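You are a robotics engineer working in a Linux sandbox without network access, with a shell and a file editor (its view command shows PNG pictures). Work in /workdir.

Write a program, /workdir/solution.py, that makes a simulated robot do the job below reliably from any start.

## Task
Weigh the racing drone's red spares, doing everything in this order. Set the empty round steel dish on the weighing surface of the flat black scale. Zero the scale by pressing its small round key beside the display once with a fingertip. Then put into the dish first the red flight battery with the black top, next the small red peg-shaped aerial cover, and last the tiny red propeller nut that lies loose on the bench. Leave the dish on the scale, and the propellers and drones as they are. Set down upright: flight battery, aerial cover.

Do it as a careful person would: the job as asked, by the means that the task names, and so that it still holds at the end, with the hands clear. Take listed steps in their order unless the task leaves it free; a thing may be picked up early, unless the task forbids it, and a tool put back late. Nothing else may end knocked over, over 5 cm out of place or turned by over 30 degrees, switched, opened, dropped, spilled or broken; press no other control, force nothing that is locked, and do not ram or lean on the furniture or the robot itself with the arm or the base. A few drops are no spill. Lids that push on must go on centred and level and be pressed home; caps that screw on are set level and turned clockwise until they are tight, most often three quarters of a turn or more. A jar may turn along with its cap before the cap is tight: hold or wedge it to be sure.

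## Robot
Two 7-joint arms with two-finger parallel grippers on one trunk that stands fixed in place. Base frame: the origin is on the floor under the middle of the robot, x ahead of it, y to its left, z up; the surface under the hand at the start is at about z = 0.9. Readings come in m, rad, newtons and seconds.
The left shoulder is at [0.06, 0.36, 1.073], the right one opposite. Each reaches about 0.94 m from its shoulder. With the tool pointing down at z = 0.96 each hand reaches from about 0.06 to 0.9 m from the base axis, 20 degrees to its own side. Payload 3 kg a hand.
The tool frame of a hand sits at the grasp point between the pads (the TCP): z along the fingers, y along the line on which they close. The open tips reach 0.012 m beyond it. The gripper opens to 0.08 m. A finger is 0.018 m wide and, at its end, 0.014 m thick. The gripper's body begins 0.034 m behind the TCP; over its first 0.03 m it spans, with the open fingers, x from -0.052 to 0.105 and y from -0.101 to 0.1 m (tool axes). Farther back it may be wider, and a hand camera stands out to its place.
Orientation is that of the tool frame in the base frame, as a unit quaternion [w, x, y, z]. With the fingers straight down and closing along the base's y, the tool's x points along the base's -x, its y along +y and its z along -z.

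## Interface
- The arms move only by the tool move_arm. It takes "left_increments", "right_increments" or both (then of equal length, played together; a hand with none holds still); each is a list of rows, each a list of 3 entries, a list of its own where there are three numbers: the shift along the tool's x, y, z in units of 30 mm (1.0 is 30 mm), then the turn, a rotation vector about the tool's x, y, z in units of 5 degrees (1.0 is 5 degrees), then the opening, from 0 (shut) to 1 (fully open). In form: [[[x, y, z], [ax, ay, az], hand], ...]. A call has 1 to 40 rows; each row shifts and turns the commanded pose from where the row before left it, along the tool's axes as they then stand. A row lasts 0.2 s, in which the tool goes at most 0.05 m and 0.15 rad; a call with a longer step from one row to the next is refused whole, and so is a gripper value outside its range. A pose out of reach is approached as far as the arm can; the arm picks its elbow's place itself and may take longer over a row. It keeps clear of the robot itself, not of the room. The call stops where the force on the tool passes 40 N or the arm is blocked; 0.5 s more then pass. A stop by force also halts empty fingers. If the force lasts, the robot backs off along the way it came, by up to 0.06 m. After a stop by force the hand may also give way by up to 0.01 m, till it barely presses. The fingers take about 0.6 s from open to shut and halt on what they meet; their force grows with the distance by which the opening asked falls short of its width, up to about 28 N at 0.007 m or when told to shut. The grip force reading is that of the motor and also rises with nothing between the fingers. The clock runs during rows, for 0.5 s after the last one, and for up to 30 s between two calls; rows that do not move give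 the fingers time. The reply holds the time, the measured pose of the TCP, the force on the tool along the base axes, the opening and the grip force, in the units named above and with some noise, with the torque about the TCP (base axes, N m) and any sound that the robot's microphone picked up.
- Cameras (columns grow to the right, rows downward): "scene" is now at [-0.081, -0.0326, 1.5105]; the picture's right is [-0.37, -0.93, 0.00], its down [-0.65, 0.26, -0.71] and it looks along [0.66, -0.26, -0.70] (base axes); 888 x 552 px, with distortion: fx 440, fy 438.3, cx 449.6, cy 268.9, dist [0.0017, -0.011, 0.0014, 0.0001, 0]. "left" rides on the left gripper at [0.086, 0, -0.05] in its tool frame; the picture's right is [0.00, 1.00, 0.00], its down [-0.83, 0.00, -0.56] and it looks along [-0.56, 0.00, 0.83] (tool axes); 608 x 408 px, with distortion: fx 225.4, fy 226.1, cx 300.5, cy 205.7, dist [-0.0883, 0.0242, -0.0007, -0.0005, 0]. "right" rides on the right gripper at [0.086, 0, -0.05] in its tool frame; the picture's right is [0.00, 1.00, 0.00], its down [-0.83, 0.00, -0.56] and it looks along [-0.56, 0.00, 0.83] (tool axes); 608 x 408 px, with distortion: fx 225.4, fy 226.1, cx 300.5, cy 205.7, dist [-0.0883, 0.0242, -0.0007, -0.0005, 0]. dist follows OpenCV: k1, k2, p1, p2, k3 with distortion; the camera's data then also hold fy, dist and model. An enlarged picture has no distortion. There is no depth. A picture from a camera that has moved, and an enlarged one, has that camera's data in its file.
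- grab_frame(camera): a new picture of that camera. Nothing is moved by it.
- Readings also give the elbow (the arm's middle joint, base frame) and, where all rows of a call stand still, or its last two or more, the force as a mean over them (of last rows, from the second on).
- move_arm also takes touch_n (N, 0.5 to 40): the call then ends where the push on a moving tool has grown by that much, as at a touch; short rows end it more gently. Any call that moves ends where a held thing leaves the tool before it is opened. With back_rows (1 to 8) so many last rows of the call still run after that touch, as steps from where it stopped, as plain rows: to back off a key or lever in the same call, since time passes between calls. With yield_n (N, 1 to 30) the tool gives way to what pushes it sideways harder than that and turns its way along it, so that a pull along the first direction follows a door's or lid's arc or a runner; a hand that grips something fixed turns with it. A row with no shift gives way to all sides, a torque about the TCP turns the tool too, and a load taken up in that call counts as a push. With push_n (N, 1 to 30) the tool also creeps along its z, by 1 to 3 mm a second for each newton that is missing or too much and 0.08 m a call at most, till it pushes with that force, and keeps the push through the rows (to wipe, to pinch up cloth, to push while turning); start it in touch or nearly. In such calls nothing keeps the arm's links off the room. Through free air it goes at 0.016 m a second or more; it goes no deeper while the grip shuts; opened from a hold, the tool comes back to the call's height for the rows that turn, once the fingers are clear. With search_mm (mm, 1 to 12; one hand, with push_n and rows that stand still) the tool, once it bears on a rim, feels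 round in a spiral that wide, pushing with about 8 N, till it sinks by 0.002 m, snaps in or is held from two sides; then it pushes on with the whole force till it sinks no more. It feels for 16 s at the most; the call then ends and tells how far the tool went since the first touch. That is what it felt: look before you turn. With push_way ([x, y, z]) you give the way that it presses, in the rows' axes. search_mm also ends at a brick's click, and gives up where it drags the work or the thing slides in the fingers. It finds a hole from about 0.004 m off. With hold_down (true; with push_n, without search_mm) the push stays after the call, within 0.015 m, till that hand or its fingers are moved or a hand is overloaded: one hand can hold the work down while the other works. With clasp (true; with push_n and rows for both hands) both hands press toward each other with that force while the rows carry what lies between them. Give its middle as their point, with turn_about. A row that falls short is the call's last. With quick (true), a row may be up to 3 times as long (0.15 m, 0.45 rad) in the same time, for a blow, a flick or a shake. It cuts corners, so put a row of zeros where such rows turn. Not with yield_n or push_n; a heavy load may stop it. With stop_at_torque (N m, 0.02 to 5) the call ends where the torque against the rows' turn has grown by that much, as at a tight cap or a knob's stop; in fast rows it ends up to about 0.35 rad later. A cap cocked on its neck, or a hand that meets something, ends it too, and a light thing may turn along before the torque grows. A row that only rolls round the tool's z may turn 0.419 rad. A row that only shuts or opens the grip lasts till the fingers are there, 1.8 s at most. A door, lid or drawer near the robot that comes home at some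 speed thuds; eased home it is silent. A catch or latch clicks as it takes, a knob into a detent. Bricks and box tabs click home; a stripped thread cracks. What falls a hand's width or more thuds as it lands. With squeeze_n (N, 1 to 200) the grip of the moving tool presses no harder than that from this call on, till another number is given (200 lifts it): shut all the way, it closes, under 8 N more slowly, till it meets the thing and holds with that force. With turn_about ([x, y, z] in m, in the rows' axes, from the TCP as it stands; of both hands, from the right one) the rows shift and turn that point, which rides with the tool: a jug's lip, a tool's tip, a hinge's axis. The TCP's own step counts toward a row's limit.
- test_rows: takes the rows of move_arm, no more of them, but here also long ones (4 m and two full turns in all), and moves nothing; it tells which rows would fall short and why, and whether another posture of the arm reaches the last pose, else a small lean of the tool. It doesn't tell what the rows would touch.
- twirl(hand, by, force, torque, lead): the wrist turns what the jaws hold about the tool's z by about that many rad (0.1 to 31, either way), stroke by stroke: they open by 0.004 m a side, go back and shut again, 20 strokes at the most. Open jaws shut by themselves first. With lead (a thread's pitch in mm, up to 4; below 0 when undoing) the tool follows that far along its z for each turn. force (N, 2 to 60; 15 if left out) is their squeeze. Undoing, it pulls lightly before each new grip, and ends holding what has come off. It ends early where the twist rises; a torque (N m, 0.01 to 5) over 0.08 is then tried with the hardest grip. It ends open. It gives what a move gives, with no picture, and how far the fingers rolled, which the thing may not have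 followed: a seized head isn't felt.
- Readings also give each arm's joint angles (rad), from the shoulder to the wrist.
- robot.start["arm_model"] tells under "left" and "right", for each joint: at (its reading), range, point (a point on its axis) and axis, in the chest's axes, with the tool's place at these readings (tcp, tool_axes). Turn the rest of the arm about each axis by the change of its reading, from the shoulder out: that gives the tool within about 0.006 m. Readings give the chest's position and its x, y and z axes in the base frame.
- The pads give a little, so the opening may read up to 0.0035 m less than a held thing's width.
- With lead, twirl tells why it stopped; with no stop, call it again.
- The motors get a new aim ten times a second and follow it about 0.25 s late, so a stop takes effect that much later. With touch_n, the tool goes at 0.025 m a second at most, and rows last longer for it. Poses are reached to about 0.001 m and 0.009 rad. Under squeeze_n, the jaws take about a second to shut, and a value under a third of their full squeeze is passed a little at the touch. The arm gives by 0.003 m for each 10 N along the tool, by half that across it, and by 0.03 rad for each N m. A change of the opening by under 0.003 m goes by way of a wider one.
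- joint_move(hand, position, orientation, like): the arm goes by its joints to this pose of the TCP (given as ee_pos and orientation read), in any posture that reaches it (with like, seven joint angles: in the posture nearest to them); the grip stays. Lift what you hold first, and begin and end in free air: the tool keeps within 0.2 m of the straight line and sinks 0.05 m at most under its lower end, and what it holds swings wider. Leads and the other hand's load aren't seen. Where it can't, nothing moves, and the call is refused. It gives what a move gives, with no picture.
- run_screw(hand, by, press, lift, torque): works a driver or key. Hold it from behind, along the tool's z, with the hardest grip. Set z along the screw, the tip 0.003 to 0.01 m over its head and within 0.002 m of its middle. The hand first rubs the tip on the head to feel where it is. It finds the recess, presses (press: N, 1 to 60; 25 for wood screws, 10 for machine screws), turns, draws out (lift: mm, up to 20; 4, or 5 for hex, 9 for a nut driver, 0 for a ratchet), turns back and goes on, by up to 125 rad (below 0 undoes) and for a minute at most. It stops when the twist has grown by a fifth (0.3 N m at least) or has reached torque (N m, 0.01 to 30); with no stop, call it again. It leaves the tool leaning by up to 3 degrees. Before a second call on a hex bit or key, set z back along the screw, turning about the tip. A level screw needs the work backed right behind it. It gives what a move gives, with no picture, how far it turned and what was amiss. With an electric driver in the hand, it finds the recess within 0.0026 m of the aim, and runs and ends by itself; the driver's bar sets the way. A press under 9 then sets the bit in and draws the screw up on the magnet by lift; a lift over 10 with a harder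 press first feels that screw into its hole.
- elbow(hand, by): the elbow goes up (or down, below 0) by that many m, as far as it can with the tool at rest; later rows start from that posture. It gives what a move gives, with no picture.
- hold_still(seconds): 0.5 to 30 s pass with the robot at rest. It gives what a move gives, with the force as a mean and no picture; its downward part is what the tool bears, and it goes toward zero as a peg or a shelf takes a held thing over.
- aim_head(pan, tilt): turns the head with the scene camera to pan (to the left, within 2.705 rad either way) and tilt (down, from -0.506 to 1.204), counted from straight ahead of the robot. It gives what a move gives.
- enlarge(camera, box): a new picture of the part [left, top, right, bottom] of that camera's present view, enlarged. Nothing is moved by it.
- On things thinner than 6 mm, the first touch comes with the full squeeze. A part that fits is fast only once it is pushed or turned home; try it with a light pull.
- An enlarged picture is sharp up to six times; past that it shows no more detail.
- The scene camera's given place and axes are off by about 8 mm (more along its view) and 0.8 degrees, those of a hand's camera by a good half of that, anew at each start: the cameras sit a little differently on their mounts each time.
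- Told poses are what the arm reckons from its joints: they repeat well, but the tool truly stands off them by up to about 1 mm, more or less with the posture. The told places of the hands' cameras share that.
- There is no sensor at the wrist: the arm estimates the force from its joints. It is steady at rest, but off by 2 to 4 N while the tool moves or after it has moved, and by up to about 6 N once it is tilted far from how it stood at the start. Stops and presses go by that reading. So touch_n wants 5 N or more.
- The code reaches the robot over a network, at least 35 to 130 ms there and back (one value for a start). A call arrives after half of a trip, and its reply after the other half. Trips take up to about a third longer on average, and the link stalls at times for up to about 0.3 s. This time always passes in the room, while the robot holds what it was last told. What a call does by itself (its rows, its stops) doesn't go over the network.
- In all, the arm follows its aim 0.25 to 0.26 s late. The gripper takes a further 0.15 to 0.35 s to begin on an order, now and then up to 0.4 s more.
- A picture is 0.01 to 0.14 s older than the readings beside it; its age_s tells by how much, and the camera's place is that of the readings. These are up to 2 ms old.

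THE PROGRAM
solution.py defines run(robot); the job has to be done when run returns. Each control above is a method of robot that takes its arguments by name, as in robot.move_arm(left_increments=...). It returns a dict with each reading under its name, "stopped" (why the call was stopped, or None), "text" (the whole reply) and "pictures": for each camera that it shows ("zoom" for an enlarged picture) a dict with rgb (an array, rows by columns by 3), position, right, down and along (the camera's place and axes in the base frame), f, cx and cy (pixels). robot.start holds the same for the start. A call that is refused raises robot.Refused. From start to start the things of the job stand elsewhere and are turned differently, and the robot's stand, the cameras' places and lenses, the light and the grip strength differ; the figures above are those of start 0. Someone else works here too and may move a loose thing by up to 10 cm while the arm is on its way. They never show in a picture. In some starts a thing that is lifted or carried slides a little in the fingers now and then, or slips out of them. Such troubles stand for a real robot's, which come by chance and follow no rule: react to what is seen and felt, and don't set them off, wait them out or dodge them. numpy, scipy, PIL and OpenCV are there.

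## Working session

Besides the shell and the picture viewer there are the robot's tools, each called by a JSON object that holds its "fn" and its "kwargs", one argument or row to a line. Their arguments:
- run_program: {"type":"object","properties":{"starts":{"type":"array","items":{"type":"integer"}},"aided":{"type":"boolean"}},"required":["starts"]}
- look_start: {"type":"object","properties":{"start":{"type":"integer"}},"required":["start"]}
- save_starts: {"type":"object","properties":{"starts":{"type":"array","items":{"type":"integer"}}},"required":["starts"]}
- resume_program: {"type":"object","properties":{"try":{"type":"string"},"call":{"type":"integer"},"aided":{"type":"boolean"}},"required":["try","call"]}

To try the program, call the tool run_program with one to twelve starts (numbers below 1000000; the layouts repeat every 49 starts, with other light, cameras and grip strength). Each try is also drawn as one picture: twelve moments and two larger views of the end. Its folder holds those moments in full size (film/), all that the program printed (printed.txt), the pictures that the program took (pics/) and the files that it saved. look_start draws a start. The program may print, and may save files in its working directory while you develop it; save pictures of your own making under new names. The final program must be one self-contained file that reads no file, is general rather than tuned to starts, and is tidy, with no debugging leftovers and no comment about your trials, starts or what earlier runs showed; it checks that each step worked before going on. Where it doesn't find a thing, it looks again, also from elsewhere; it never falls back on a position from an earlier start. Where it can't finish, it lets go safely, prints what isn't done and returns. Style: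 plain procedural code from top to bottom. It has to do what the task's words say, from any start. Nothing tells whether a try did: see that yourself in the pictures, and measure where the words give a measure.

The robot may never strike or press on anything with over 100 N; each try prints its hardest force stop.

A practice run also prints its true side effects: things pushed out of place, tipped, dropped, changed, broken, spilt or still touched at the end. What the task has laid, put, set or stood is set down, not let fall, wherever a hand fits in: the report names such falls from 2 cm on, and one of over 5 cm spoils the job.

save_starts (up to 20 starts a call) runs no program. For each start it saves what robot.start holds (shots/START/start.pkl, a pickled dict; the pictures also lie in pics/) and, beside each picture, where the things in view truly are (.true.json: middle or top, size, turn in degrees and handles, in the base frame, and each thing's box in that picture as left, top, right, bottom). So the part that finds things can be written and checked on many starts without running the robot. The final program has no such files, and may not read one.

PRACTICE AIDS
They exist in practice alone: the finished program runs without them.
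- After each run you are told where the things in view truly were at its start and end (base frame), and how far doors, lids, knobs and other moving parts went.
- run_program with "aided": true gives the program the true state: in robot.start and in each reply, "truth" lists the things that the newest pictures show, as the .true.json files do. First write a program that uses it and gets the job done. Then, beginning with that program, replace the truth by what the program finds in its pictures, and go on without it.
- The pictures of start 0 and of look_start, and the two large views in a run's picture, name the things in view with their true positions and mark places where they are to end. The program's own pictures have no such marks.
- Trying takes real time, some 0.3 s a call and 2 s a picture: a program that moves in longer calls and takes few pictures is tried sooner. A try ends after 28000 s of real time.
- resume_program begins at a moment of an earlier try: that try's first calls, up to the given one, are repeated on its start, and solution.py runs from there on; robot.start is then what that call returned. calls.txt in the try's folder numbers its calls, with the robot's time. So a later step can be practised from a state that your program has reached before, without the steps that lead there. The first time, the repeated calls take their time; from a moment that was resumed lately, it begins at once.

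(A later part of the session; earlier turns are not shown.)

```bash
cd /workdir && sed -n 1,520p solution.py
```

```text
"""Weigh the racing drone's red spares.

The hands first fly over the bench to calibrate the cameras, map the clutter and find the
things. Every grasp and set-down is then chosen for its clearance in that map, corrected by a
close look, and checked by the finger gap and by another look.
"""
import itertools

import cv2
import numpy as np
from scipy import ndimage
from scipy.optimize import least_squares
from scipy.spatial import KDTree
from scipy.spatial.transform import Rotation

UP = np.array([0.0, 0.0, 1.0])
BENCH = 0.9
SIDE = {'left': 1, 'right': -1}
SPARES = ('battery', 'cover', 'nut')

# Shapes of the things, each in a frame at the middle of its foot with z up.
HEIGHT = {'scale': 0.018, 'dish': 0.042, 'battery': 0.074, 'cover': 0.029, 'nut': 0.007}
RADIUS = {'scale': 0.095, 'dish': 0.074, 'battery': 0.025, 'cover': 0.0125, 'nut': 0.006}
DISH_FLOOR = (0.0615, 0.014)                # radius and height
DISH_FOOT = 0.059                           # radius of its underside
PAN = np.array([-0.018, 0.0, 0.018])        # middle of the weighing surface
KEY = np.array([0.074, 0.049, 0.021])       # top of the zero key
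DISPLAY = np.array([0.074, 0.0, 0.018])     # middle of the display
ZERO_WRITING = 0.036                        # "0 g" is shorter than this on it, a weight is longer

# The grid over the bench in which the clutter is mapped.
CELL = 0.004
CORNER = np.array([0.14, -0.62, BENCH])
CELLS = np.array([240, 300, 90])

# Directions, spread evenly over the sphere, from which the things' outlines are tabulated.
SIGHTS = np.array([(np.sqrt(1 - z * z) * np.cos(2.39996 * k), np.sqrt(1 - z * z) * np.sin(2.39996 * k), z)
                   for k, z in enumerate(np.linspace(-1, 1, 400))])

rng = np.random.default_rng(0)
state = {}      # the robot, its last readings and the maps
mounts = {}     # camera -> shift and turn of the camera on its mount
gains = {}      # camera -> white balance
things = {}     # name -> (position, axes) where it was last seen
arms = {}       # hand -> commanded opening, elbow swivel and load


# ---------------------------------------------------------------- geometry

def unit(v):
    return v / np.maximum(np.linalg.norm(v, axis=-1, keepdims=True), 1e-9)


def dot(a, b):
    return (a * b).sum(-1, keepdims=True)


def norm(v):
    return np.linalg.norm(v, axis=-1)


def ramp(x, zero, one):
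    return np.clip((x - zero) / (one - zero), 0, 1)


def apply(axes, v):
    return (axes @ np.asarray(v)[..., None])[..., 0]


def placed(position, axes, points):
    """Points given in a frame, or in each of many frames, as they lie in the base frame."""
    return position[..., None, :] + points @ np.swapaxes(axes, -1, -2)


def turn(order, *degrees):
    """Rotation matrices from Euler angles, which may be arrays."""
    angles = np.stack(np.broadcast_arrays(*degrees), -1).astype(float)
    return Rotation.from_euler(order, angles, degrees=True).as_matrix()


def spin(yaw):
    return turn('ZX', yaw, 0)


def tool_axes(yaw, lean=0, bank=0):
    """Fingers down, turned by yaw, banked along the closing line and leant about it."""
    return turn('ZXY', yaw, bank, lean) @ np.diag([-1.0, 1.0, -1.0])


def lattice(*ticks):
    return np.stack(np.meshgrid(*ticks, indexing='ij'), -1).reshape(-1, len(ticks))


def block(*excess):
    """Signed distance to a box or cylinder, from the excess over each of its bounds."""
    excess = np.stack(excess)
    return np.sqrt((np.maximum(excess, 0) ** 2).sum(0)) + np.minimum(excess.max(0), 0)


def solid(name, points):
    """Signed distance to a thing from points in its own frame."""
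    x, y, z = np.moveaxis(points, -1, 0)
    r, level = np.hypot(x, y), np.maximum(-z, z - HEIGHT[name])
    if name == 'scale':
        return block(block(abs(x) - 0.08, abs(y) - 0.059) - 0.015, level)
    if name == 'battery':
        return block(abs(x) - 0.0172, abs(y) - 0.0155, level + 0.002) - 0.002
    if name == 'dish':
        wall = 0.94 * (r - RADIUS[name]) + 0.34 * (HEIGHT[name] - z)
        return np.minimum(block(abs(wall + 0.001) - 0.0015, level),
                          block(wall, np.maximum(-z, z - DISH_FLOOR[1])))
    shaft, flange = (0.008, 0.003) if name == 'cover' else (0.0042, 0.002)
    return np.minimum(block(r - shaft, level), block(r - RADIUS[name], np.maximum(-z, z - flange)))


def distance_to(name, points):
    position, axes = things[name]
    return solid(name, (points - position) @ axes)


def point_of(name, local):
    position, axes = things[name]
    return position + apply(axes, local)


def middle(name):
    return point_of(name, UP * HEIGHT[name] / 2)


def ground(name, points):
    """The points, lowered onto what would bear that thing there: bench, scale or dish."""
    points = points * [1, 1, 0] + UP * BENCH
    if name != 'scale':
        points[..., 2] += HEIGHT['scale'] * (distance_to('scale', points + UP * 0.01) < 0)
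    if name not in ('scale', 'dish'):
        floor = point_of('dish', UP * DISH_FLOOR[1])
        inside = norm((points - floor)[..., :2]) < DISH_FLOOR[0]
        points[..., 2] = np.where(inside, floor[2], points[..., 2])
    return points


# ---------------------------------------------------------------- pictures

def make_view(camera, picture):
    """An undistorted picture with its camera's data and a mask of the usable pixels."""
    lens = np.array([[picture['f'], 0, picture['cx']],
                     [0, picture.get('fy', picture['f']), picture['cy']], [0, 0, 1.0]])
    distortion = np.array(picture.get('dist', np.zeros(5)), float)
    rgb = cv2.undistort(np.asarray(picture['rgb'], np.uint8), lens, distortion)
    view = {'camera': camera, 'lens': lens, 'rgb': rgb, 'seen': np.ones(rgb.shape[:2], np.uint8),
            'enough': 0.6, 'position': np.array(picture['position'], float),
            'axes': np.column_stack([picture['right'], picture['down'], picture['along']])}
    correct_mount(view)
    return view


def correct_mount(view):
    """Work out a view's eye and projection from how its camera truly sits."""
    error = mounts[view['camera']]
    view['eye'] = view['position'] + view['axes'] @ error[:3]
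    view['matrix'] = view['lens'] @ (view['axes'] @ Rotation.from_rotvec(error[3:]).as_matrix()).T


def project(view, points):
    pixel = (points - view['eye']) @ view['matrix'].T
    return pixel[..., :2] / np.maximum(pixel[..., 2:], 1e-3)


def pixels(view, points):
    """Rows and columns of points in a view, and which of them it shows."""
    pixel = project(view, points).round().astype(int)
    height, width = view['seen'].shape
    row, column = pixel[..., 1].clip(0, height - 1), pixel[..., 0].clip(0, width - 1)
    return row, column, (row == pixel[..., 1]) & (column == pixel[..., 0]) & (view['seen'][row, column] > 0)


def mask(view, points):
    """Mark the part of a view that these points enclose as unusable."""
    cv2.fillConvexPoly(view['seen'], cv2.convexHull(project(view, points).astype(np.int32)), 0)


def mask_fingers(view, position, axes, gap):
    for side in (-1, 1):
        corners = np.array([(x, side * (gap / 2 + y), z)
                            for z, wide, thick in ((0.013, 0.011, 0.017), (-0.034, 0.015, 0.045))
                            for x in (-wide, wide) for y in (-0.002, thick)])
        mask(view, position + corners @ axes.T)


def mask_load(name, view):
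    """A copy of a view without the things that stand on this one; less of it then has to show."""
    view = dict(view, seen=view['seen'].copy())
    for other, (foot, _) in things.items():
        if foot[2] > things[name][0][2] + 0.01 and norm(foot - things[name][0]) < RADIUS[name]:
            mask(view, point_of(other, 1.1 * hull(other)))
            view['enough'] = 0.15
    return view


def calibrate(views):
    """Find how the cameras sit on their mounts: rays to the same feature have to meet."""
    sift, features = cv2.SIFT_create(contrastThreshold=0.015, enable_precise_upscale=True), []
    for view in views:
        grey = 255 * (cv2.cvtColor(view['rgb'], cv2.COLOR_RGB2GRAY) / 255) ** 0.7
        keys, codes = sift.detectAndCompute(grey.astype(np.uint8), view['seen'])
        features.append(([(*key.pt, 1) for key in keys], np.sqrt(codes / codes.sum(1, keepdims=True))))
    pairs, spots = [], []
    for i, j in itertools.combinations(range(len(views)), 2):
        if norm(views[i]['eye'] - views[j]['eye']) > 0.02:
            for best, second in cv2.BFMatcher().knnMatch(features[i][1], features[j][1], k=2):
                if best.distance < 0.75 * second.distance:
                    pairs.append((i, j))
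                    spots.append((features[i][0][best.queryIdx], features[j][0][best.trainIdx]))
    pairs, spots = np.array(pairs), np.array(spots)

    def misses(errors):
        mounts.update(zip(mounts, errors.reshape(3, 6)))
        for view in views:
            correct_mount(view)
        rays = unit(apply(np.linalg.inv([view['matrix'] for view in views])[pairs], spots))
        base = np.diff(np.array([view['eye'] for view in views])[pairs], axis=1)
        skew = dot(np.cross(rays[:, 0], rays[:, 1]), base[:, 0])[:, 0]
        return np.r_[225 * skew / norm(norm(np.cross(base, rays))), errors / 0.02]

    errors = np.zeros(18)
    for limit in (10, 1.5, 0.8):
        good = abs(misses(errors)[:len(pairs)]) < limit
        pairs, spots = pairs[good], spots[good]
        errors = least_squares(misses, errors, loss='soft_l1', f_scale=0.3, x_scale=0.005).x
    misses(errors)


def white_balance(views):
    """Channel gains that give the bench, which fills most of these views, its beige."""
    points = lattice(np.arange(0.35, 0.85, 0.01), np.arange(-0.3, 0.3, 0.01), [BENCH])
    colours = []
    for view in views:
        row, column, shown = pixels(view, points)
        colours.append(view['rgb'][row, column][shown] + 0.5)
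    colours = np.vstack(colours)
    colours = colours[(colours[:, 1] > 105) & (colours[:, 1] < 215)]
    return np.median((colours[:, 1:2] + [14, 0, -21]) / colours, 0).astype(np.float32)


RED, DARK, PALE, GREEN, GLOSSY, BARE, NOT_RED, PLAIN = range(8)


def balanced(view):
    return cv2.GaussianBlur(view['rgb'].astype(np.float32), (0, 0), 0.7) * gains[view['camera']]


def classify(view):
    """Give each pixel its share in the classes above."""
    r, g, b = cv2.split(balanced(view))
    tinge = g - (r + b) / 2
    red = ramp((r - 1.5 * g + 0.5 * b) / (r + 25), 0.1, 0.38)
    bare = (ramp((r - b) / np.minimum(0.2 * g + 3, 17), 0.75, 1.25) * ramp(r - b, 60, 50)
            * ramp(abs(tinge - 3), 11, 7) * ramp(g, 32, 45) * (1 - red))
    grey = (1 - bare) * (1 - red)
    dark = grey * ramp(g, 110, 60)
    green = ramp(tinge, 3, 8) * ramp(g - r, 0, 5) * ramp(g - r, 40, 30) * ramp(g, 60, 90)
    view['classes'] = (255 * cv2.merge([
        red, dark, (1 - red) * ramp(g, 60, 100), green, (grey * (1 - green) + dark) / 2,
        bare, 1 - red, (1 - red) * (1 - 0.7 * grey * ramp(g, 80, 45))])).astype(np.uint8)


def edges(view):
    """Each pixel's edge as a complex number: its strength, at twice the angle at which it runs."""
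    light = cv2.GaussianBlur(np.log(balanced(view)[..., 1] + 30), (0, 0), 0.6)
    edge = cv2.Sobel(light, -1, 0, 1) - 1j * cv2.Sobel(light, -1, 1, 0)
    return ndimage.gaussian_filter(ramp(abs(edge), 0.05, 0.3) * np.exp(2j * np.angle(edge)), 1.5)


# ---------------------------------------------------------------- the map of the clutter

def stereo_points(first, second):
    """Points on whatever is not bare bench, from two views side by side."""
    base = second['eye'] - first['eye']
    right, focal = unit(base), 300
    down = unit(np.cross(first['matrix'][2], right))
    level = np.array([[focal, 0, 500], [0, focal, 270], [0, 0, 1]]) @ [right, down, np.cross(right, down)]
    pair = [cv2.warpPerspective((255 * ramp(balanced(view), 0, 255) ** 0.6).astype(np.uint8),
                                level @ np.linalg.inv(view['matrix']), (900, 540)) for view in (first, second)]
    matcher = cv2.StereoSGBM_create(0, 96, 5, 300, 2400, 1, uniquenessRatio=12, speckleWindowSize=60,
                                    speckleRange=1, mode=cv2.STEREO_SGBM_MODE_HH)
    shift = np.zeros(pair[0].shape[:2])
    for top in range(0, 512, 128):      # in overlapping strips, which takes far less memory
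        shift[top + 14:top + 142] = matcher.compute(*(image[top:top + 156] for image in pair))[14:142] / 16
    row, column = np.nonzero(shift > 15)
    depth = focal * norm(base) / shift[row, column]
    points = first['eye'] + depth[:, None] * np.c_[column, row, np.ones(len(row))] @ np.linalg.inv(level).T
    for view in (first, second):
        row, column, shown = pixels(view, points)
        points = points[shown & (ndimage.maximum_filter(view['classes'][..., BARE], 3)[row, column] < 128)]
    return points


def cells_of(points):
    index = ((points - CORNER) / CELL).round().astype(int).clip(0, CELLS - 1)
    return index[..., 0], index[..., 1], index[..., 2]


def seen_through(views, points):
    """In how many of the views bare bench shows at these points."""
    count = np.zeros(len(points), int)
    for view in views:
        row, column, shown = pixels(view, points)
        count += shown & (ndimage.minimum_filter(view['classes'][..., BARE], 3)[row, column] > 128)
    return count


def map_heights(views):
    """The height of the clutter over each cell of the bench, and where the bench is bare."""
    hits, votes = np.zeros(CELLS, np.uint8), np.zeros(CELLS, np.uint8)
    for first, second in zip(views[::2], views[1::2]):
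        points = stereo_points(first, second)
        hit = np.zeros(CELLS, np.uint8)
        hit[cells_of(points[((points > CORNER) & (points < CORNER + CELL * CELLS)).all(1)])] = 1
        hits += hit
        votes += ndimage.maximum_filter(hit, (1, 1, 3))
    cells = np.argwhere((votes >= 2) & (2 * hits > ndimage.maximum_filter(hits, (1, 1, 5))))
    cells = cells[seen_through(views, CORNER + CELL * cells) < 3]
    cells = cells[KDTree(cells).query_ball_point(cells, 2, np.inf, return_length=True) > 6]
    state['heights'] = np.zeros(CELLS[:2])
    np.maximum.at(state['heights'], (cells[:, 0], cells[:, 1]), CELL * cells[:, 2])
    state['bare'] = seen_through(views, bench_cells().reshape(-1, 3)).reshape(CELLS[:2]) >= 3


def bench_cells():
    return CORNER + CELL * lattice(range(CELLS[0]), range(CELLS[1]), [0]).reshape(*CELLS[:2], 3)


def map_clutter():
    """Take the things of the job out of the map, and tabulate the distance to what is left."""
    heights, bare = state['heights'], state['bare']
    for name, (position, _) in things.items():
        if name == 'scale':
            under = distance_to(name, bench_cells()) < 0.008
        else:
            under = norm(bench_cells() - position) < RADIUS[name] + (0.005 if name == 'cover' else 0.012)
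        low = under & (heights < min(HEIGHT[name] + 0.035, 0.082))
        heights[low], bare[low] = 0, True
        patches = ndimage.label(heights, np.ones((3, 3)))[0]
        heights[~np.isin(patches, patches[~under])] = 0     # what is higher stays only if it reaches in from outside
    low = heights < 0.06                                    # lone spikes on low clutter are noise
    heights[low] = np.minimum(heights, ndimage.percentile_filter(heights, 75, 5).clip(CELL))[low]
    tall = heights * (heights > 0.1)                        # so are holes in tall clutter
    np.maximum(heights, ndimage.grey_closing(tall, 5), out=heights)
    unseen = ndimage.distance_transform_edt(~bare & (heights == 0), CELL) > 0.014
    unseen[:np.argmax(bare.mean(1) > 0.6) + 15] = False     # the free space before the bench's front edge
    heights[unseen] = 0.3                                   # what could not be measured counts as tall
    levels, squares = CELL * np.arange(CELLS[2], dtype=np.float32), np.ones(CELLS, np.float32)
    for k, level in enumerate(levels):
        aside = ndimage.distance_transform_edt(heights < max(level, CELL) - CELL / 2, CELL).astype(np.float32)
        if not aside.all():
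            np.minimum(squares[..., k:], aside[..., None] ** 2 + (levels[k:] - level) ** 2, out=squares[..., k:])
    state['room'] = np.sqrt(squares, out=squares)


# ---------------------------------------------------------------- finding the things

def outline(name, eyes, rays):
    """Cast rays from each eye (in the thing's frame) at a thing.

    Gives the points where they hit it or just pass it, and the class that a picture should show
    there; rays that pass far off come last, with the class -1.
    """
    margin = {'scale': 0.008, 'battery': 0.005}.get(name, 0.0035)
    centre = UP * HEIGHT[name] / 2
    reach = np.hypot(RADIUS[name] * (1.25 if name == 'scale' else 1), centre[2]) + margin
    sight = unit(centre - eyes)[:, None]
    across = unit(np.cross(sight, [0.31, 0.53, 0.79]))
    k = np.random.default_rng(0).permutation(rays)[:, None]
    points = centre + reach * np.sqrt(k / rays) * (np.cos(2.39996 * k) * across
                                                   + np.sin(2.39996 * k) * np.cross(sight, across))
    way = unit(points - eyes[:, None])
    points = points - reach * way
    nearest, miss = points.copy(), np.ones(points.shape[:2])
    for _ in range(32):
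        distance = solid(name, points)
        closer = distance < miss
        nearest[closer], miss[closer] = points[closer], distance[closer]
        points += way * (np.maximum(distance, reach / 25) * (distance > 1e-4))[..., None]
    x, y, z = np.moveaxis(nearest, -1, 0)
    paint, backdrop = RED, NOT_RED
    if name == 'scale':
        paint, backdrop = np.where((abs(x - DISPLAY[0]) < 0.0125) & (abs(y) < 0.03), GREEN, GLOSSY), BARE
    elif name == 'battery':
        label = (abs(y) > 0.016) & (abs(x) < 0.0155)
        black = (abs(z - 0.0355) > 0.033) | (label & (abs(z - 0.039) > 0.023))
        paint, backdrop = np.where(black, DARK, np.where(label, PALE, RED)), PLAIN
    paint = np.where(miss <= 1e-4, paint, np.where(miss < margin, backdrop, -1))
    order = np.argsort(paint < 0, axis=1, kind='stable')[:, :(paint >= 0).sum(1).max()]
    return np.take_along_axis(nearest, order[..., None], 1), np.take_along_axis(paint, order, 1)


def agreement(view, positions, axes, points, paint):
    """How well one view shows an outline in each of these poses: 0 to 1, or -1 out of sight."""
    row, column, shown = pixels(view, positions[:, None] + points @ axes.transpose(0, 2, 1))
    value = view['classes'][row, column, paint]
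    score, weights, around = 0, 1e-6, 1
    for kind in np.flatnonzero(np.bincount(paint.ravel() + 1)[1:]):
        used = shown & (paint == kind)
        area = used.sum(1)
        share = (value * used).sum(1) / np.maximum(255 * area, 1)
        if kind >= BARE:
            around = {BARE: 0.7 + 0.3 * share, NOT_RED: share ** 2, PLAIN: np.sqrt(share)}[kind]
        else:
            weight = (paint == kind).sum(1) * {RED: 3, GREEN: 10}.get(kind, 1)
            weight = np.sqrt(weight) if kind in (RED, DARK, PALE) else weight
            score, weights = score + weight * np.log(0.05 + 0.95 * share), weights + weight
    in_sight = (shown & (paint >= 0)).sum(1) > view['enough'] * (paint >= 0).sum(1)
    return np.where(in_sight, np.exp(score / weights) * around, -1)


def consensus(scores):
    """The mean over the better views, since others may be blocked; two at least, if there are two."""
    scores = -np.sort(-np.array(scores), 0)
    needed = np.maximum(np.ceil((scores >= 0).sum(0) * 0.6), min(2, len(scores)))
    return (scores.clip(0) * (np.arange(len(scores))[:, None] < needed)).sum(0) / needed


def resting_poses(name):
    """The ways a thing can rest: its axes, and the height of its middle over the ground."""
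    yaws = {'scale': range(0, 360, 15), 'battery': range(0, 180, 20)}.get(name, [0])
    poses = [(spin(yaw), HEIGHT[name] / 2) for yaw in yaws]
    lying = {'battery': [(90, 0, 0.019), (90, 90, 0.019)], 'cover': [(100, 0, 0.01)]}.get(name, [])
    return poses + [(turn('ZYZ', yaw, tip, roll), height)
                    for tip, roll, height in lying for yaw in range(0, 360, 30)]


def dish_rests(spots):
    """Positions and axes of the dish at rest over these spots: level, or leaning on the scale's edge."""
    probes = spots * [1, 1, 0] + UP * (BENCH + 0.01)
    gap, ahead, aside = (distance_to('scale', probes + step) for step in (0, (1e-4, 0, 0), (0, 1e-4, 0)))
    edge = unit(np.c_[gap - aside, ahead - gap, 0 * gap])
    tilt = np.where((gap >= 0) & (gap < DISH_FOOT), np.arctan2(HEIGHT['scale'], gap + DISH_FOOT), 0)[:, None]
    return ground('dish', spots) + UP * DISH_FOOT * np.sin(tilt), Rotation.from_rotvec(edge * tilt).as_matrix()


def locate_dish(views, near, reach):
    """The best fit of the dish. As it mirrors what is around it, only its rim and the edge of its floor count."""
    ring = spin(np.arange(0, 360, 8))[..., 0]
    circles = np.r_[RADIUS['dish'] * ring + UP * HEIGHT['dish'], DISH_FLOOR[0] * ring[::2] + UP * DISH_FLOOR[1]]

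    def edge_shares(view, positions, axes):
        edge = edges(view)
        for part in np.array_split(np.arange(len(axes)), len(axes) // 2000 + 1):
            points = placed(positions[part], axes[part], circles)
            row, column, shown = pixels(view, points)
            tangent = (project(view, points + 0.01 * np.cross(UP, circles)) - project(view, points)) @ [1, 1j]
            along = (edge[row, column] * np.exp(-2j * np.angle(tangent))).real * shown
            yield np.where(shown.mean(1) > 0.5, along.sum(1).clip(0) / (shown.sum(1) + 1), -1)

    for step in (0.005, 0.001):
        ticks = np.arange(-reach, reach, step)
        positions, axes = dish_rests(near + lattice(ticks, ticks, [0]))
        score = consensus([np.concatenate(list(edge_shares(view, positions, axes))) for view in views])
        near, reach = positions[score.argmax()], step
    return score.max(), near, axes[score.argmax()]


def refine(name, views, position, axes, spread):
    """Slide and turn a pose over the ground till it fits best: score, position, axes."""
    if name == 'dish':
        return locate_dish(views, position, 0.015)
    centre = UP * HEIGHT[name] / 2
    pivot = position + axes @ centre
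    views = [view for view in views if pixels(view, pivot)[2]] or views
    play = 0.1 if name == 'scale' else 0.25 * (name == 'battery' or axes[2, 2] < 0.9)
    for shrink in (1, 0.7, 0.45, 0.3, 0.15):
        angles = np.unique(np.linspace(-play, play, 5)) * shrink
        turned = Rotation.from_rotvec(angles[:, None] * UP).as_matrix() @ axes
        which = np.arange(150) % len(turned)
        pivots = pivot + np.cross(rng.normal(size=(150, 3)), UP) * spread * shrink
        pivots[:len(turned)] = pivot
        scores = []
        for view in views:
            points, paint = outline(name, (view['eye'] - pivot) @ turned + centre, 500 + 3000 // len(views))
            scores.append(agreement(view, pivots - turned[which] @ centre, turned[which], points[which], paint[which]))
        score = consensus(scores)
        pivot, axes = pivots[score.argmax()], turned[which[score.argmax()]]
    return score.max(), pivot - axes @ centre, axes


def plug_at_foot(views, position, axes):
    """A pose of the lying battery, turned end for end unless the yellow plug shows at its foot."""
    ticks = np.arange(-0.024, 0.025, 0.003)
    end, yellow = lattice(ticks, ticks, [0, 0.005, 0.01]), np.zeros(2)
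    for view in views:
        row, column, shown = pixels(view, position + np.array([end, UP * HEIGHT['battery'] - end]) @ axes.T)
        r, g, b = np.moveaxis(balanced(view)[row, column], -1, 0)
        yellow += (shown & (g > 0.72 * r) & (g > 1.5 * b + 10)).sum(1)
    if yellow[1] > yellow[0]:
        return position + HEIGHT['battery'] * axes[:, 2], axes * [-1, 1, -1]
    return position, axes


def locate(name, views, near, reach):
    """The best fit of a thing within reach of a point: its score, position and axes."""
    if name == 'dish':
        return locate_dish(views, near, reach)
    step = min(RADIUS[name] / 3, 0.012 if name == 'scale' else 0.006)
    ticks = np.arange(-reach, reach, step)
    spots = ground(name, near + lattice(ticks, ticks, [0]))
    kind, hints, looks = GLOSSY if name == 'scale' else RED, 0, 0
    for view in views:
        row, column, shown = pixels(view, spots + UP * min(HEIGHT[name] / 2, 0.025))
        hint = (shown & (view['classes'][row, column, kind] > 80)).reshape(len(ticks), -1)
        hints = hints + ndimage.maximum_filter(hint, 9 if name == 'battery' else 3).ravel() * shown
        looks = looks + shown
    clutter = ndimage.minimum_filter(state['heights'], 5)[cells_of(spots)[:2]]
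    spots = spots[(hints >= 0.41 * looks) & (clutter < HEIGHT[name] + 0.02)]
    if not len(spots):
        return 0, None, None
    views = sorted(views, key=lambda view: -pixels(view, spots)[2].mean())
    rests = resting_poses(name)
    axes = np.repeat([rest[0] for rest in rests], len(spots), 0)
    positions = np.vstack([spots + UP * rest[1] for rest in rests]) - axes @ (UP * HEIGHT[name] / 2)
    points, paint = state['outlines'][name]
```

```bash
cd /workdir && sed -n 520,885p solution.py
```

```text
    points, paint = state['outlines'][name]
    for count, used in ((100, views[:4]), (400, views)):
        score = []
        for part in np.array_split(np.arange(len(axes)), len(axes) // 1500 + 1):
            sides = [(apply(axes[part].transpose(0, 2, 1), view['eye'] - positions[part]) @ SIGHTS.T).argmax(1)
                     for view in used]
            score.append(consensus([agreement(view, positions[part], axes[part], points[k, :count], paint[k, :count])
                                    for view, k in zip(used, sides)]))
        best = np.argsort(-np.concatenate(score))[:800]
        positions, axes = positions[best], axes[best]
    fits = []
    while len(positions) and len(fits) < 3:
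        fits.append(refine(name, views, positions[0], axes[0], step))
        other = (norm(positions - positions[0]) > RADIUS[name]) | (abs(axes[:, 2] - axes[0, 2]).max(1) > 0.5)
        positions, axes = positions[other], axes[other]
    score, position, axes = max(fits, key=lambda fit: fit[0])
    if name == 'battery' and axes[2, 2] < 0.5:
        position, axes = plug_at_foot(views, position, axes)
    return score, position, axes


# ---------------------------------------------------------------- the shape of the arms

def beads(start, end, radius, count):
    return [(*point, radius) for point in np.linspace(start, end, count)]


# The right arm's links (length, offset, twist) and joint ranges; the left arm is its mirror image.
LINKS = [(0, 0, 0), (0, 0, -90), (0, 0.316, 90), (0.0825, 0, 90), (-0.0825, 0.384, -90), (0, 0, 90), (0.088, 0, 90)]
RANGES = np.array([[-2.8, -1.67, -2.8, 0.15, -2.8, -0.52, -3.6], [2.8, 1.67, 2.8, 2.9, 2.8, 3.0, 2.03]])

# Spheres (x, y, z, radius) that fill the links, by the number of the link's frame; 7 is the tool's.
BULK = {
    1: beads((0, -0.08, 0), (0, -0.19, 0), 0.062, 4),
    2: beads((0, 0, -0.1), (0, 0, -0.06), 0.06, 2) + beads((0.0825, 0.02, 0), (0.0825, 0.06, 0), 0.058, 2)
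    + [(0.04, 0.03, -0.035, 0.06)],
    3: beads((0, 0, 0.02), (0, 0, 0.06), 0.058, 2) + beads((-0.0825, 0.06, 0), (-0.0825, 0.1, 0), 0.058, 2)
    + [(-0.04, 0.035, 0.03, 0.06)],
    4: beads((0, 0, -0.25), (0, 0, -0.2), 0.057, 3) + beads((0, 0.025, -0.16), (0, 0.06, -0.1), 0.048, 3)
    + beads((0, 0.08, -0.07), (0, 0.08, 0), 0.048, 3) + [(0, 0.04, 0, 0.052)],
    5: [(0, 0, -0.005, 0.052), (0.045, 0, 0, 0.05)] + beads((0.088, 0.035, 0), (0.088, -0.02, 0), 0.047, 3),
    6: [(0, 0, 0.07, 0.047), (0.035, 0.035, 0.08, 0.028), (0.05, 0.05, 0.083, 0.022)],
    7: beads((0, -0.085, -0.052), (0, 0.085, -0.052), 0.021, 12)
    + beads((0, -0.08, -0.085), (0, 0.08, -0.085), 0.025, 8)
    + [(0.093, 0, -0.066, 0.022)] + beads((0.04, 0, -0.091), (0.07, 0, -0.079), 0.008, 3)
    + [(-0.047, y, z, 0.006) for y in (-0.012, 0.012) for z in (-0.053, -0.08)],
}
FINGER = np.array([(x, y, z) for x in (-0.008, 0.008) for z, inner, outer in (
    (0.011, 0.001, 0.014), (-0.004, 0.001, 0.016), (-0.012, 0.001, 0.024), (-0.021, 0.008, 0.033), (-0.03, 0.008, 0.04))
    for y in (inner, (inner + outer) / 2, outer)])
COMFORT = np.array([0.025] * 6 + [0.014, 0.006])    # room wanted by the links, the hand and the fingers
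HAND_CAMERA = np.array([0.086, 0.0, -0.05])


def shoulder(hand):
    return np.array([0.06, 0.36 * SIDE[hand], 1.073])


def frames(hand, joints):
    """Position and axes of each link, and last of the tool, at these joint angles."""
    mirror = np.diag([1.0, -SIDE[hand], 1.0])
    angles = np.degrees(joints) * [1, 1, 1, -1, 1, -1, 1] + [0, 0, 0, 0, 0, 180, 45]
    position, axes, chain = shoulder(hand), mirror, []
    for k, (length, offset, twist) in enumerate(LINKS):
        position = position + length * axes[..., 0]
        axes = axes @ turn('XZ', twist, angles[..., k])
        position = position + offset * axes[..., 2]
        chain.append((position, axes))
    return chain + [(position + 0.207 * axes[..., 2], axes @ spin(135) @ mirror)]


def posture(hand, position, axes, swivel):
    """Joint angles for a stance (a tool pose, and the elbow's swing inward in degrees), and if it has any."""
    def angle(start, end, about):
        return np.arctan2(dot(np.cross(start, end), about), dot(start, end))

    mirror = np.array([1.0, -SIDE[hand], 1.0])
    along, closing = axes[..., 2] * mirror, axes[..., 1] * mirror * mirror[1]
    upper, fore = np.hypot(0.316, 0.0825), np.hypot(0.384, 0.0825)
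    flange = (position - shoulder(hand)) * mirror - 0.207 * along
    aside = unit(np.cross(flange, along))
    swivel = np.radians(swivel)[..., None]
    roll = 0 * swivel
    for k in range(14):     # bisect for where the wrist sits around the tool's axis
        knuckle = np.cos(roll) * np.cross(along, aside) + np.sin(roll) * aside
        wrist = flange - 0.088 * knuckle
        span, out = norm(wrist)[..., None], unit(wrist)
        inward = unit(np.cross(UP, out))
        bulge = np.cos(swivel) * np.cross(out, inward) + np.sin(swivel) * inward
        rise, fall = (np.arccos(np.clip((a * a + span * span - b * b) / (2 * a * span), -1, 1)) + np.arcsin(0.0825 / a)
                      for a, b in ((upper, fore), (fore, upper)))
        forearm = np.cos(fall) * out - np.sin(fall) * bulge
        miss = dot(forearm, np.cross(knuckle, along))
        roll = roll + np.sign(miss) * 0.7 / 2 ** k
    arm = np.cos(rise) * out + np.sin(rise) * bulge
    elbow_axis, wrist_axis = np.cross(bulge, out), unit(np.cross(forearm, along))
    joints = np.concatenate([
        np.arctan2(arm[..., 1:2], arm[..., :1]), np.arccos(arm[..., 2:]),
        angle(unit(np.cross(UP, arm)), elbow_axis, arm), rise + fall,
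        angle(elbow_axis, wrist_axis, forearm), angle(forearm, along, wrist_axis),
        (angle(wrist_axis, closing, along) + 3.927) % (2 * np.pi) - 3.927], -1)
    back = joints[..., :3] * [1, -1, 1] - np.pi * np.sign(joints[..., :3]) * [1, 0, 1]
    joints[..., :3] = np.where(abs(joints[..., 2:3]) > 2.4, back, joints[..., :3])
    return joints, ((abs(miss) < 1e-3) & (dot(forearm, knuckle) > 0.15) & (span < upper + fore - 0.0005)
                    & (joints > RANGES[0]) & (joints < RANGES[1])).all(-1)


def stance_at(hand, joints):
    """The stance that these joint angles give."""
    chain = frames(hand, joints)
    elbow, wrist = (link[0] - shoulder(hand) for link in chain[3:5])
    leftward = unit(np.cross(UP, wrist))
    swivel = np.arctan2(dot(elbow, leftward), dot(elbow, np.cross(unit(wrist), leftward)))[..., 0]
    return (*chain[-1], -SIDE[hand] * np.degrees(swivel))


def stretched(joints):
    return joints[..., 3] < 1.25


def raised(hand, stance, height):
    """A stance that much higher: straight up, or where the arm is stretched, about the shoulder and a little back."""
    position, axes, swivel = stance
    height = np.asarray(height)[..., None]
    if not stretched(posture(hand, *stance)[0]):
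        return position + UP * height, axes, swivel
    arm = position - shoulder(hand)
    lift = Rotation.from_rotvec(unit(np.cross(arm, UP)) * height / norm(arm[:2])).as_matrix()
    return shoulder(hand) + lift @ arm * (1 - 0.12 * height.clip(-0.15, 0.15)), lift @ axes, swivel


# ---------------------------------------------------------------- choosing grasps and places

def room(points, without=None):
    """Distance from points to the bench, the clutter and all things but one."""
    cells = np.moveaxis((points - CORNER) / CELL, -1, 0)
    free = ndimage.map_coordinates(state['room'], cells, order=1, mode='nearest')
    free = np.minimum(np.hypot(free, CELL * (cells[2] - CELLS[2]).clip(0)), points[..., 2] - BENCH)
    for name in things.keys() - {without}:
        near = abs(points - middle(name)).max(-1) < RADIUS[name] + 0.11
        free[near] = np.minimum(free[near], distance_to(name, points[near]) - 0.004 * (name == 'battery'))
    return free


def clearances(hand, joints, gap, without, floor):
    """The room around each part of the arm, last the fingers, whose tips may come down to the floor."""
    chain, parts = frames(hand, joints), []
    for link, spheres in BULK.items():
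        spheres = np.array(spheres)
        parts.append((room(placed(*chain[link], spheres[:, :3]), without) - spheres[:, 3]).min(-1))
    fingers = FINGER + [0, gap / 2, 0]
    points = placed(*chain[7], np.r_[fingers, fingers * [1, -1, 1]])
    points[..., 2] = np.maximum(points[..., 2], floor + 0.007)
    return np.stack(parts + [room(points, without).min(-1) - 0.001], -1)


def ease(hand, joints, gap, without=None, floor=BENCH, wanted=COMFORT):
    """A mark for the arm's clearance in each posture: -0.5 is touching, 1 is as wanted, spare room adds a little."""
    shares = clearances(hand, joints, gap, without, floor) / wanted
    return np.interp(shares.min(-1), (-9, 0, 0.5, 1), (-18, -0.5, 0.5, 1)) + 0.04 * ramp(shares[..., :7].min(-1), 1, 3)


def strain(joints):
    """A cost for postures with the wrist rolled nearly to its stop, or the elbow nearly straight."""
    return 0.2 * ramp(abs(joints[..., 6] - RANGES[:, 6].mean()), 2.3, 2.8) + 0.3 * ramp(joints[..., 3], 0.72, 0.54)


def hull(name):
    """Points around a thing, in its own frame."""
    ring = RADIUS[name] * spin(np.arange(0, 360, 15))[..., 0]
    return np.vstack([0.35 * ring, 0.7 * ring] + [ring + UP * HEIGHT[name] * level for level in (0, 0.5, 1)])


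def upright(name):
    return things[name][1][2, 2] > 0.9


OPENING = {'dish': 0.03, 'battery': 0.054, 'cover': 0.038, 'nut': 0.026}
GRIPPED = {'dish': (0.0015, 0.012), 'battery': (0.029, 0.044), 'cover': (0.011, 0.034), 'nut': (0.003, 0.014)}
# A load is carried as high over things as the fingers reach down along it, so that it cannot drag if it slides.
HOVER = {'dish': 0.026, 'battery': 0.016, 'cover': 0.014, 'nut': 0.014}


def grasp_stances(name, choices):
    """Stances for grasps given as (yaw, lean, bank, swivel, height of the grip, way short of the axis)."""
    position, axes = things[name]
    yaw, lean, bank, swivel, height, short = choices.T
    height = height - 0.0035 * ramp(short, 0.0045, 0.0065)      # fingers that barely reach must grip lower
    if name == 'battery' or not upright(name):
        column, step = (0, 90) if upright(name) else (2, 180)
        skew = (yaw - np.degrees(np.arctan2(axes[1, column], axes[0, column])) + step / 2) % step - step / 2
        square = (name == 'battery') | (abs(skew) < 30)
        yaw, height = yaw - skew * square, np.where(square, height, HEIGHT[name] / 2)
    points = position + height[:, None] * axes[:, 2] + short[:, None] * spin(yaw)[..., 0]
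    tool = tool_axes(yaw, lean, bank)
    if name == 'dish':      # by the sloping wall, on either side
        side = np.where(bank > 0, 1, -1)
        points = points - 0.069 * side[:, None] * (axes @ spin(yaw))[..., 1]
        tool = axes @ tool_axes(yaw, lean, 17 * side)
    tips = abs(tool[:, 2]) @ [0.009, OPENING[name] / 2 + 0.012, 0.012]
    points[:, 2] = np.maximum(points[:, 2], ground(name, middle(name))[2] + tips + 0.001)
    return points, tool, swivel


def plan_grasps(hand, name):
    """The best ways for a hand to grasp a thing, no two alike: a list of (merit, stance)."""
    lean, bank, height, short = {
        'dish': ((-15, 25), 1, (0.03, 0.034), (0, 0)),
        'battery': ((-20, 45), 0, (0.069, 0.071), (-0.007, 0.007)),
        'cover': ((-20, 64), 12, (0.02, 0.026), (0, 0.0065)),
        'nut': ((-26, 26), 0, (0, 0), (-0.022, 0.022))}[name]
    if not upright(name):
        lean, bank, height, short = (-60, 60), 0, (0.66 * HEIGHT[name], 0.72 * HEIGHT[name]), (-0.004, 0.004)
    low, high = np.array([(-200, 200), lean, (-bank, bank), (-30, 100), height, short]).T
    plain, wanted = np.array([0, 0, 0, 0, height[0], 0]), COMFORT.clip(0.012 * (name == 'battery' and upright(name)))
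    choices = rng.uniform(low, high, (12000, 6))
    choices[:600] = np.where(rng.random((600, 6)) < [0, 0.4, 0.9 * (name != 'dish'), 1, 0.5, 1], plain, choices[:600])
    for shrink in (0.06, 0.05, 0.04, 0.03, 0.02, 0.015, 0.01, 0):
        position, axes, swivel = grasp_stances(name, choices)
        joints, reached = posture(hand, position, axes, swivel)
        can_rise = abs(joints[:, 6] - RANGES[:, 6].mean()) < 2.65      # a stretched arm rolls its wrist as it rises
        usable = np.flatnonzero(reached & np.where(stretched(joints), can_rise, swivel == 0))[:2500]
        choices, position, axes, joints = choices[usable], position[usable], axes[usable], joints[usable]
        if not len(usable):
            return []
        eye = position + apply(axes, HAND_CAMERA) + UP * 0.05
        sight = room(np.linspace(eye, middle(name) + UP * 0.015, 14, axis=1), name).min(1)
        merit = (ease(hand, joints, OPENING[name], name, ground(name, middle(name))[2], wanted)
                 - abs(choices - plain) @ [0, 0.004 if upright(name) else 0.001, 0.01, 0.001, 12, 0.3 / wanted[7]]
                 - 0.2 * ramp(sight, 0.012, 0) - 0.1 * stretched(joints) - strain(joints)
                 - (name == 'nut') * (choices[:, 1] / 21) ** 2
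                 - 0.3 * (not upright(name)) * (abs(axes[..., 1] @ things[name][1][:, 2]) > 0.1)
                 - 0.1 * (name == 'battery') * abs(axes[..., 1] @ things[name][1][:, 1]))
        order = np.argsort(-merit)
        kinds = np.c_[np.arctan2(axes[:, 1, 1], axes[:, 0, 1]) // 0.5, np.round(choices[:, 1] / 10)]
        best = order[np.sort(np.unique(kinds[order], axis=0, return_index=True)[1])][:50]
        grasps = [(merit[k], (position[k], axes[k], choices[k, 3])) for k in best]
        parents = np.repeat(choices[np.r_[order[:15], best[:15]]], 30, 0)
        noise = rng.normal(size=parents.shape) * (high - low) * shrink * [0.5, 1, 4, 1, 4, 4]
        noise[parents[:, 3] == 0, 3] = 0
        choices = np.r_[choices[best], np.clip(parents + noise, low, high)]
    return grasps


def held_as(name, stance):
    """A thing's pose in the frame of the tool."""
    position, axes = things[name]
    return (position - stance[0]) @ stance[1], stance[1].T @ axes


def plan_place(hand, name, held, grasp, goals):
    """The best of the goals (positions, axes, costs) for a thing held since that grasp: merit and stance.

    The line on which the fingers close keeps its slope.
    """
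    level = abs(goals[1][:, 2] @ held[1][1] - grasp[1][2, 1]) < 0.2
    spots, turned, costs = (part[level] if level.any() else part for part in goals)
    axes = turned @ held[1].T
    position = spots - apply(axes, held[0])
    joints, reached = posture(hand, position, axes, np.zeros(len(axes)))
    usable = np.flatnonzero(reached & ~stretched(joints))
    if not len(usable):
        return -9, None
    merit = ease(hand, joints[usable], OPENING[name] - 0.004, name, ground(name, spots[0])[2]) - costs[usable]
    roll = abs(joints[usable, 6] - posture(hand, *grasp)[0][6])
    merit -= strain(joints[usable]) + 0.04 * roll + 0.03 * roll ** 2
    best = usable[merit.argmax()]
    return merit.max(), (position[best], axes[best], 0.0)


def plan_transfer(name, grasps, goals):
    """Of grasps (merit, hand, stance), the one that best allows one of the goals: merit, hand, stance."""
    best, best_rank = (-9, None, None), -99
    for merit, hand, stance in grasps[:60]:
        if 1.3 * merit + 0.3 < best_rank + 0.03:
            break
        place = plan_place(hand, name, held_as(name, stance), stance, goals)[0]
        rank = min(merit, place) + 0.3 * (merit + place)
        if rank > best_rank and place > -9:
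            best, best_rank = (min(merit, place), hand, stance), rank
    return best


def plan_touch(name, points, stroke=0, leans=(0,)):
    """The roomiest way to put shut fingertips on one of a thing's points and make a stroke: merit, hand, stance."""
    which, yaws, leans = lattice(range(len(points)), range(-180, 180, 5), leans).T
    axes, options = tool_axes(yaws, leans), []
    position = np.array(points)[which] - 0.012 * axes[..., 2] + 0.009 * np.sign(leans)[:, None] * axes[..., 0]
    for hand in SIDE:
        (above, start, end), reached = zip(*(posture(hand, position + shift, axes, 0 * yaws)
                                             for shift in (UP * 0.03, 0, stroke)))
        merit = (np.minimum(ease(hand, start, 0.0, name), ease(hand, end, 0.0, name)) - strain(start)
                 + ease(hand, above, 0.0, name, BENCH, 1.7 * COMFORT) - 9 * ~np.all(reached, 0)
                 - 0.1 * (hand == 'left') - 0.1 * (which > 0) - 0.004 * abs(leans))
        options.append((merit.max(), hand, (position[merit.argmax()], axes[merit.argmax()], 0.0)))
    return max(options, key=lambda option: option[0])


def standing(spots, costs, step):
    """Goals for a thing upright on each of the spots, turned every way."""
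    yaws = np.arange(0, 360, step)
    return np.repeat(spots, len(yaws), 0), spin(np.tile(yaws, len(spots))), np.repeat(costs, len(yaws))


def on_scale(_name):
    """Goals in the middle of the weighing surface."""
    return standing(point_of('scale', PAN)[None], [0.0], 5)


def in_dish(name):
    """Goals on a ring in the dish, well apart from what is there, and so that nothing is carried over the battery."""
    floor, outward = point_of('dish', UP * DISH_FLOOR[1]), spin(np.arange(0, 360, 15))[..., 0]
    spots = floor + {'battery': 0.031, 'cover': 0.036, 'nut': 0.038}[name] * outward
    costs, side = np.zeros(len(spots)), (name != 'battery') * unit(things[name][0] - floor)
    for other in things.keys() - {'scale', 'dish', name}:
        costs += 3 * ramp(distance_to(other, spots + UP * 0.002) - RADIUS[name], 0.012, 0)
        side -= 0.7 * unit(things[other][0] - floor)
    costs += 0.3 * (1 - outward @ unit(side))
    return standing(spots[costs < 1], costs[costs < 1], 10)


def open_spots(name):
    """The widest stretches of bare bench near a thing, and their costs."""
    spots = bench_cells()[::3, ::3].reshape(-1, 3)
    width = ndimage.distance_transform_edt(state['bare'] & (state['heights'] == 0), CELL)[::3, ::3].ravel()
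    for other in things.keys() - {name}:
        width = np.minimum(width, distance_to(other, spots + UP * 0.005) - 0.01)
    costs = (ramp(width, 0.07, 0.02) + 0.5 * norm(spots - middle(name))
             + 3 * (norm(spots - shoulder('right')) - 0.6).clip(0))
    chosen = []
    while len(chosen) < 28:
        apart = [norm(spots - spots[k]) > 0.05 for k in chosen]
        chosen.append(np.where(np.all(apart, 0), costs, 99).argmin())
    return spots[chosen], costs[chosen] - costs.min()


def room_to_raise(name, spots, axes):
    """How easily a hand could lean in from the top end of a thing that lies so, as it must to stand it up."""
    yaws, best = np.degrees(np.arctan2(axes[:, 1, 2], axes[:, 0, 2])), -1
    for hand, (about, lean) in itertools.product(SIDE, ((0, 50), (180, -22))):
        joints, reached = posture(hand, spots + UP * 0.016, tool_axes(yaws + about, lean), 0 * yaws)
        best = np.maximum(best, ease(hand, joints, OPENING[name], name) - strain(joints) - 9 * ~reached)
    return best


def on_bench(name):
    """Goals on the open bench. A lying thing is stood up there, or else laid so that this gets easier.

    The hand has no room to turn the cover all the way, but from a tilt it settles on its wide flange.
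    """
    spots, turned, costs = standing(*open_spots(name), 15)
    if upright(name):
        return spots, turned, costs
    axes, goals = things[name][1], []
    lying = np.degrees(np.arccos(axes[2, 2]))
    tilts = [(18, 0), (24, 0.1), (30, 0.3)] if name == 'cover' else [(0, 0)]
    for tilt, cost in tilts + [(lying, 1.2 + 0.2 * state['set_aside'].count(name))]:
        tilted = Rotation.from_rotvec(unit(np.cross(axes[:, 2], UP)) * (lying - tilt), degrees=True).as_matrix() @ axes
        foot = tilted[:, 2] * [-1, -1, 0] * HEIGHT[name] / 2 + UP * RADIUS[name] * np.sin(np.radians(tilt))
        if tilt == lying:
            cost = cost - 0.5 * room_to_raise(name, spots, turned @ tilted)
        goals.append((spots + turned @ foot, turned @ tilted, costs + cost))
    return [np.concatenate(part) for part in zip(*goals)]


# ---------------------------------------------------------------- moving
```

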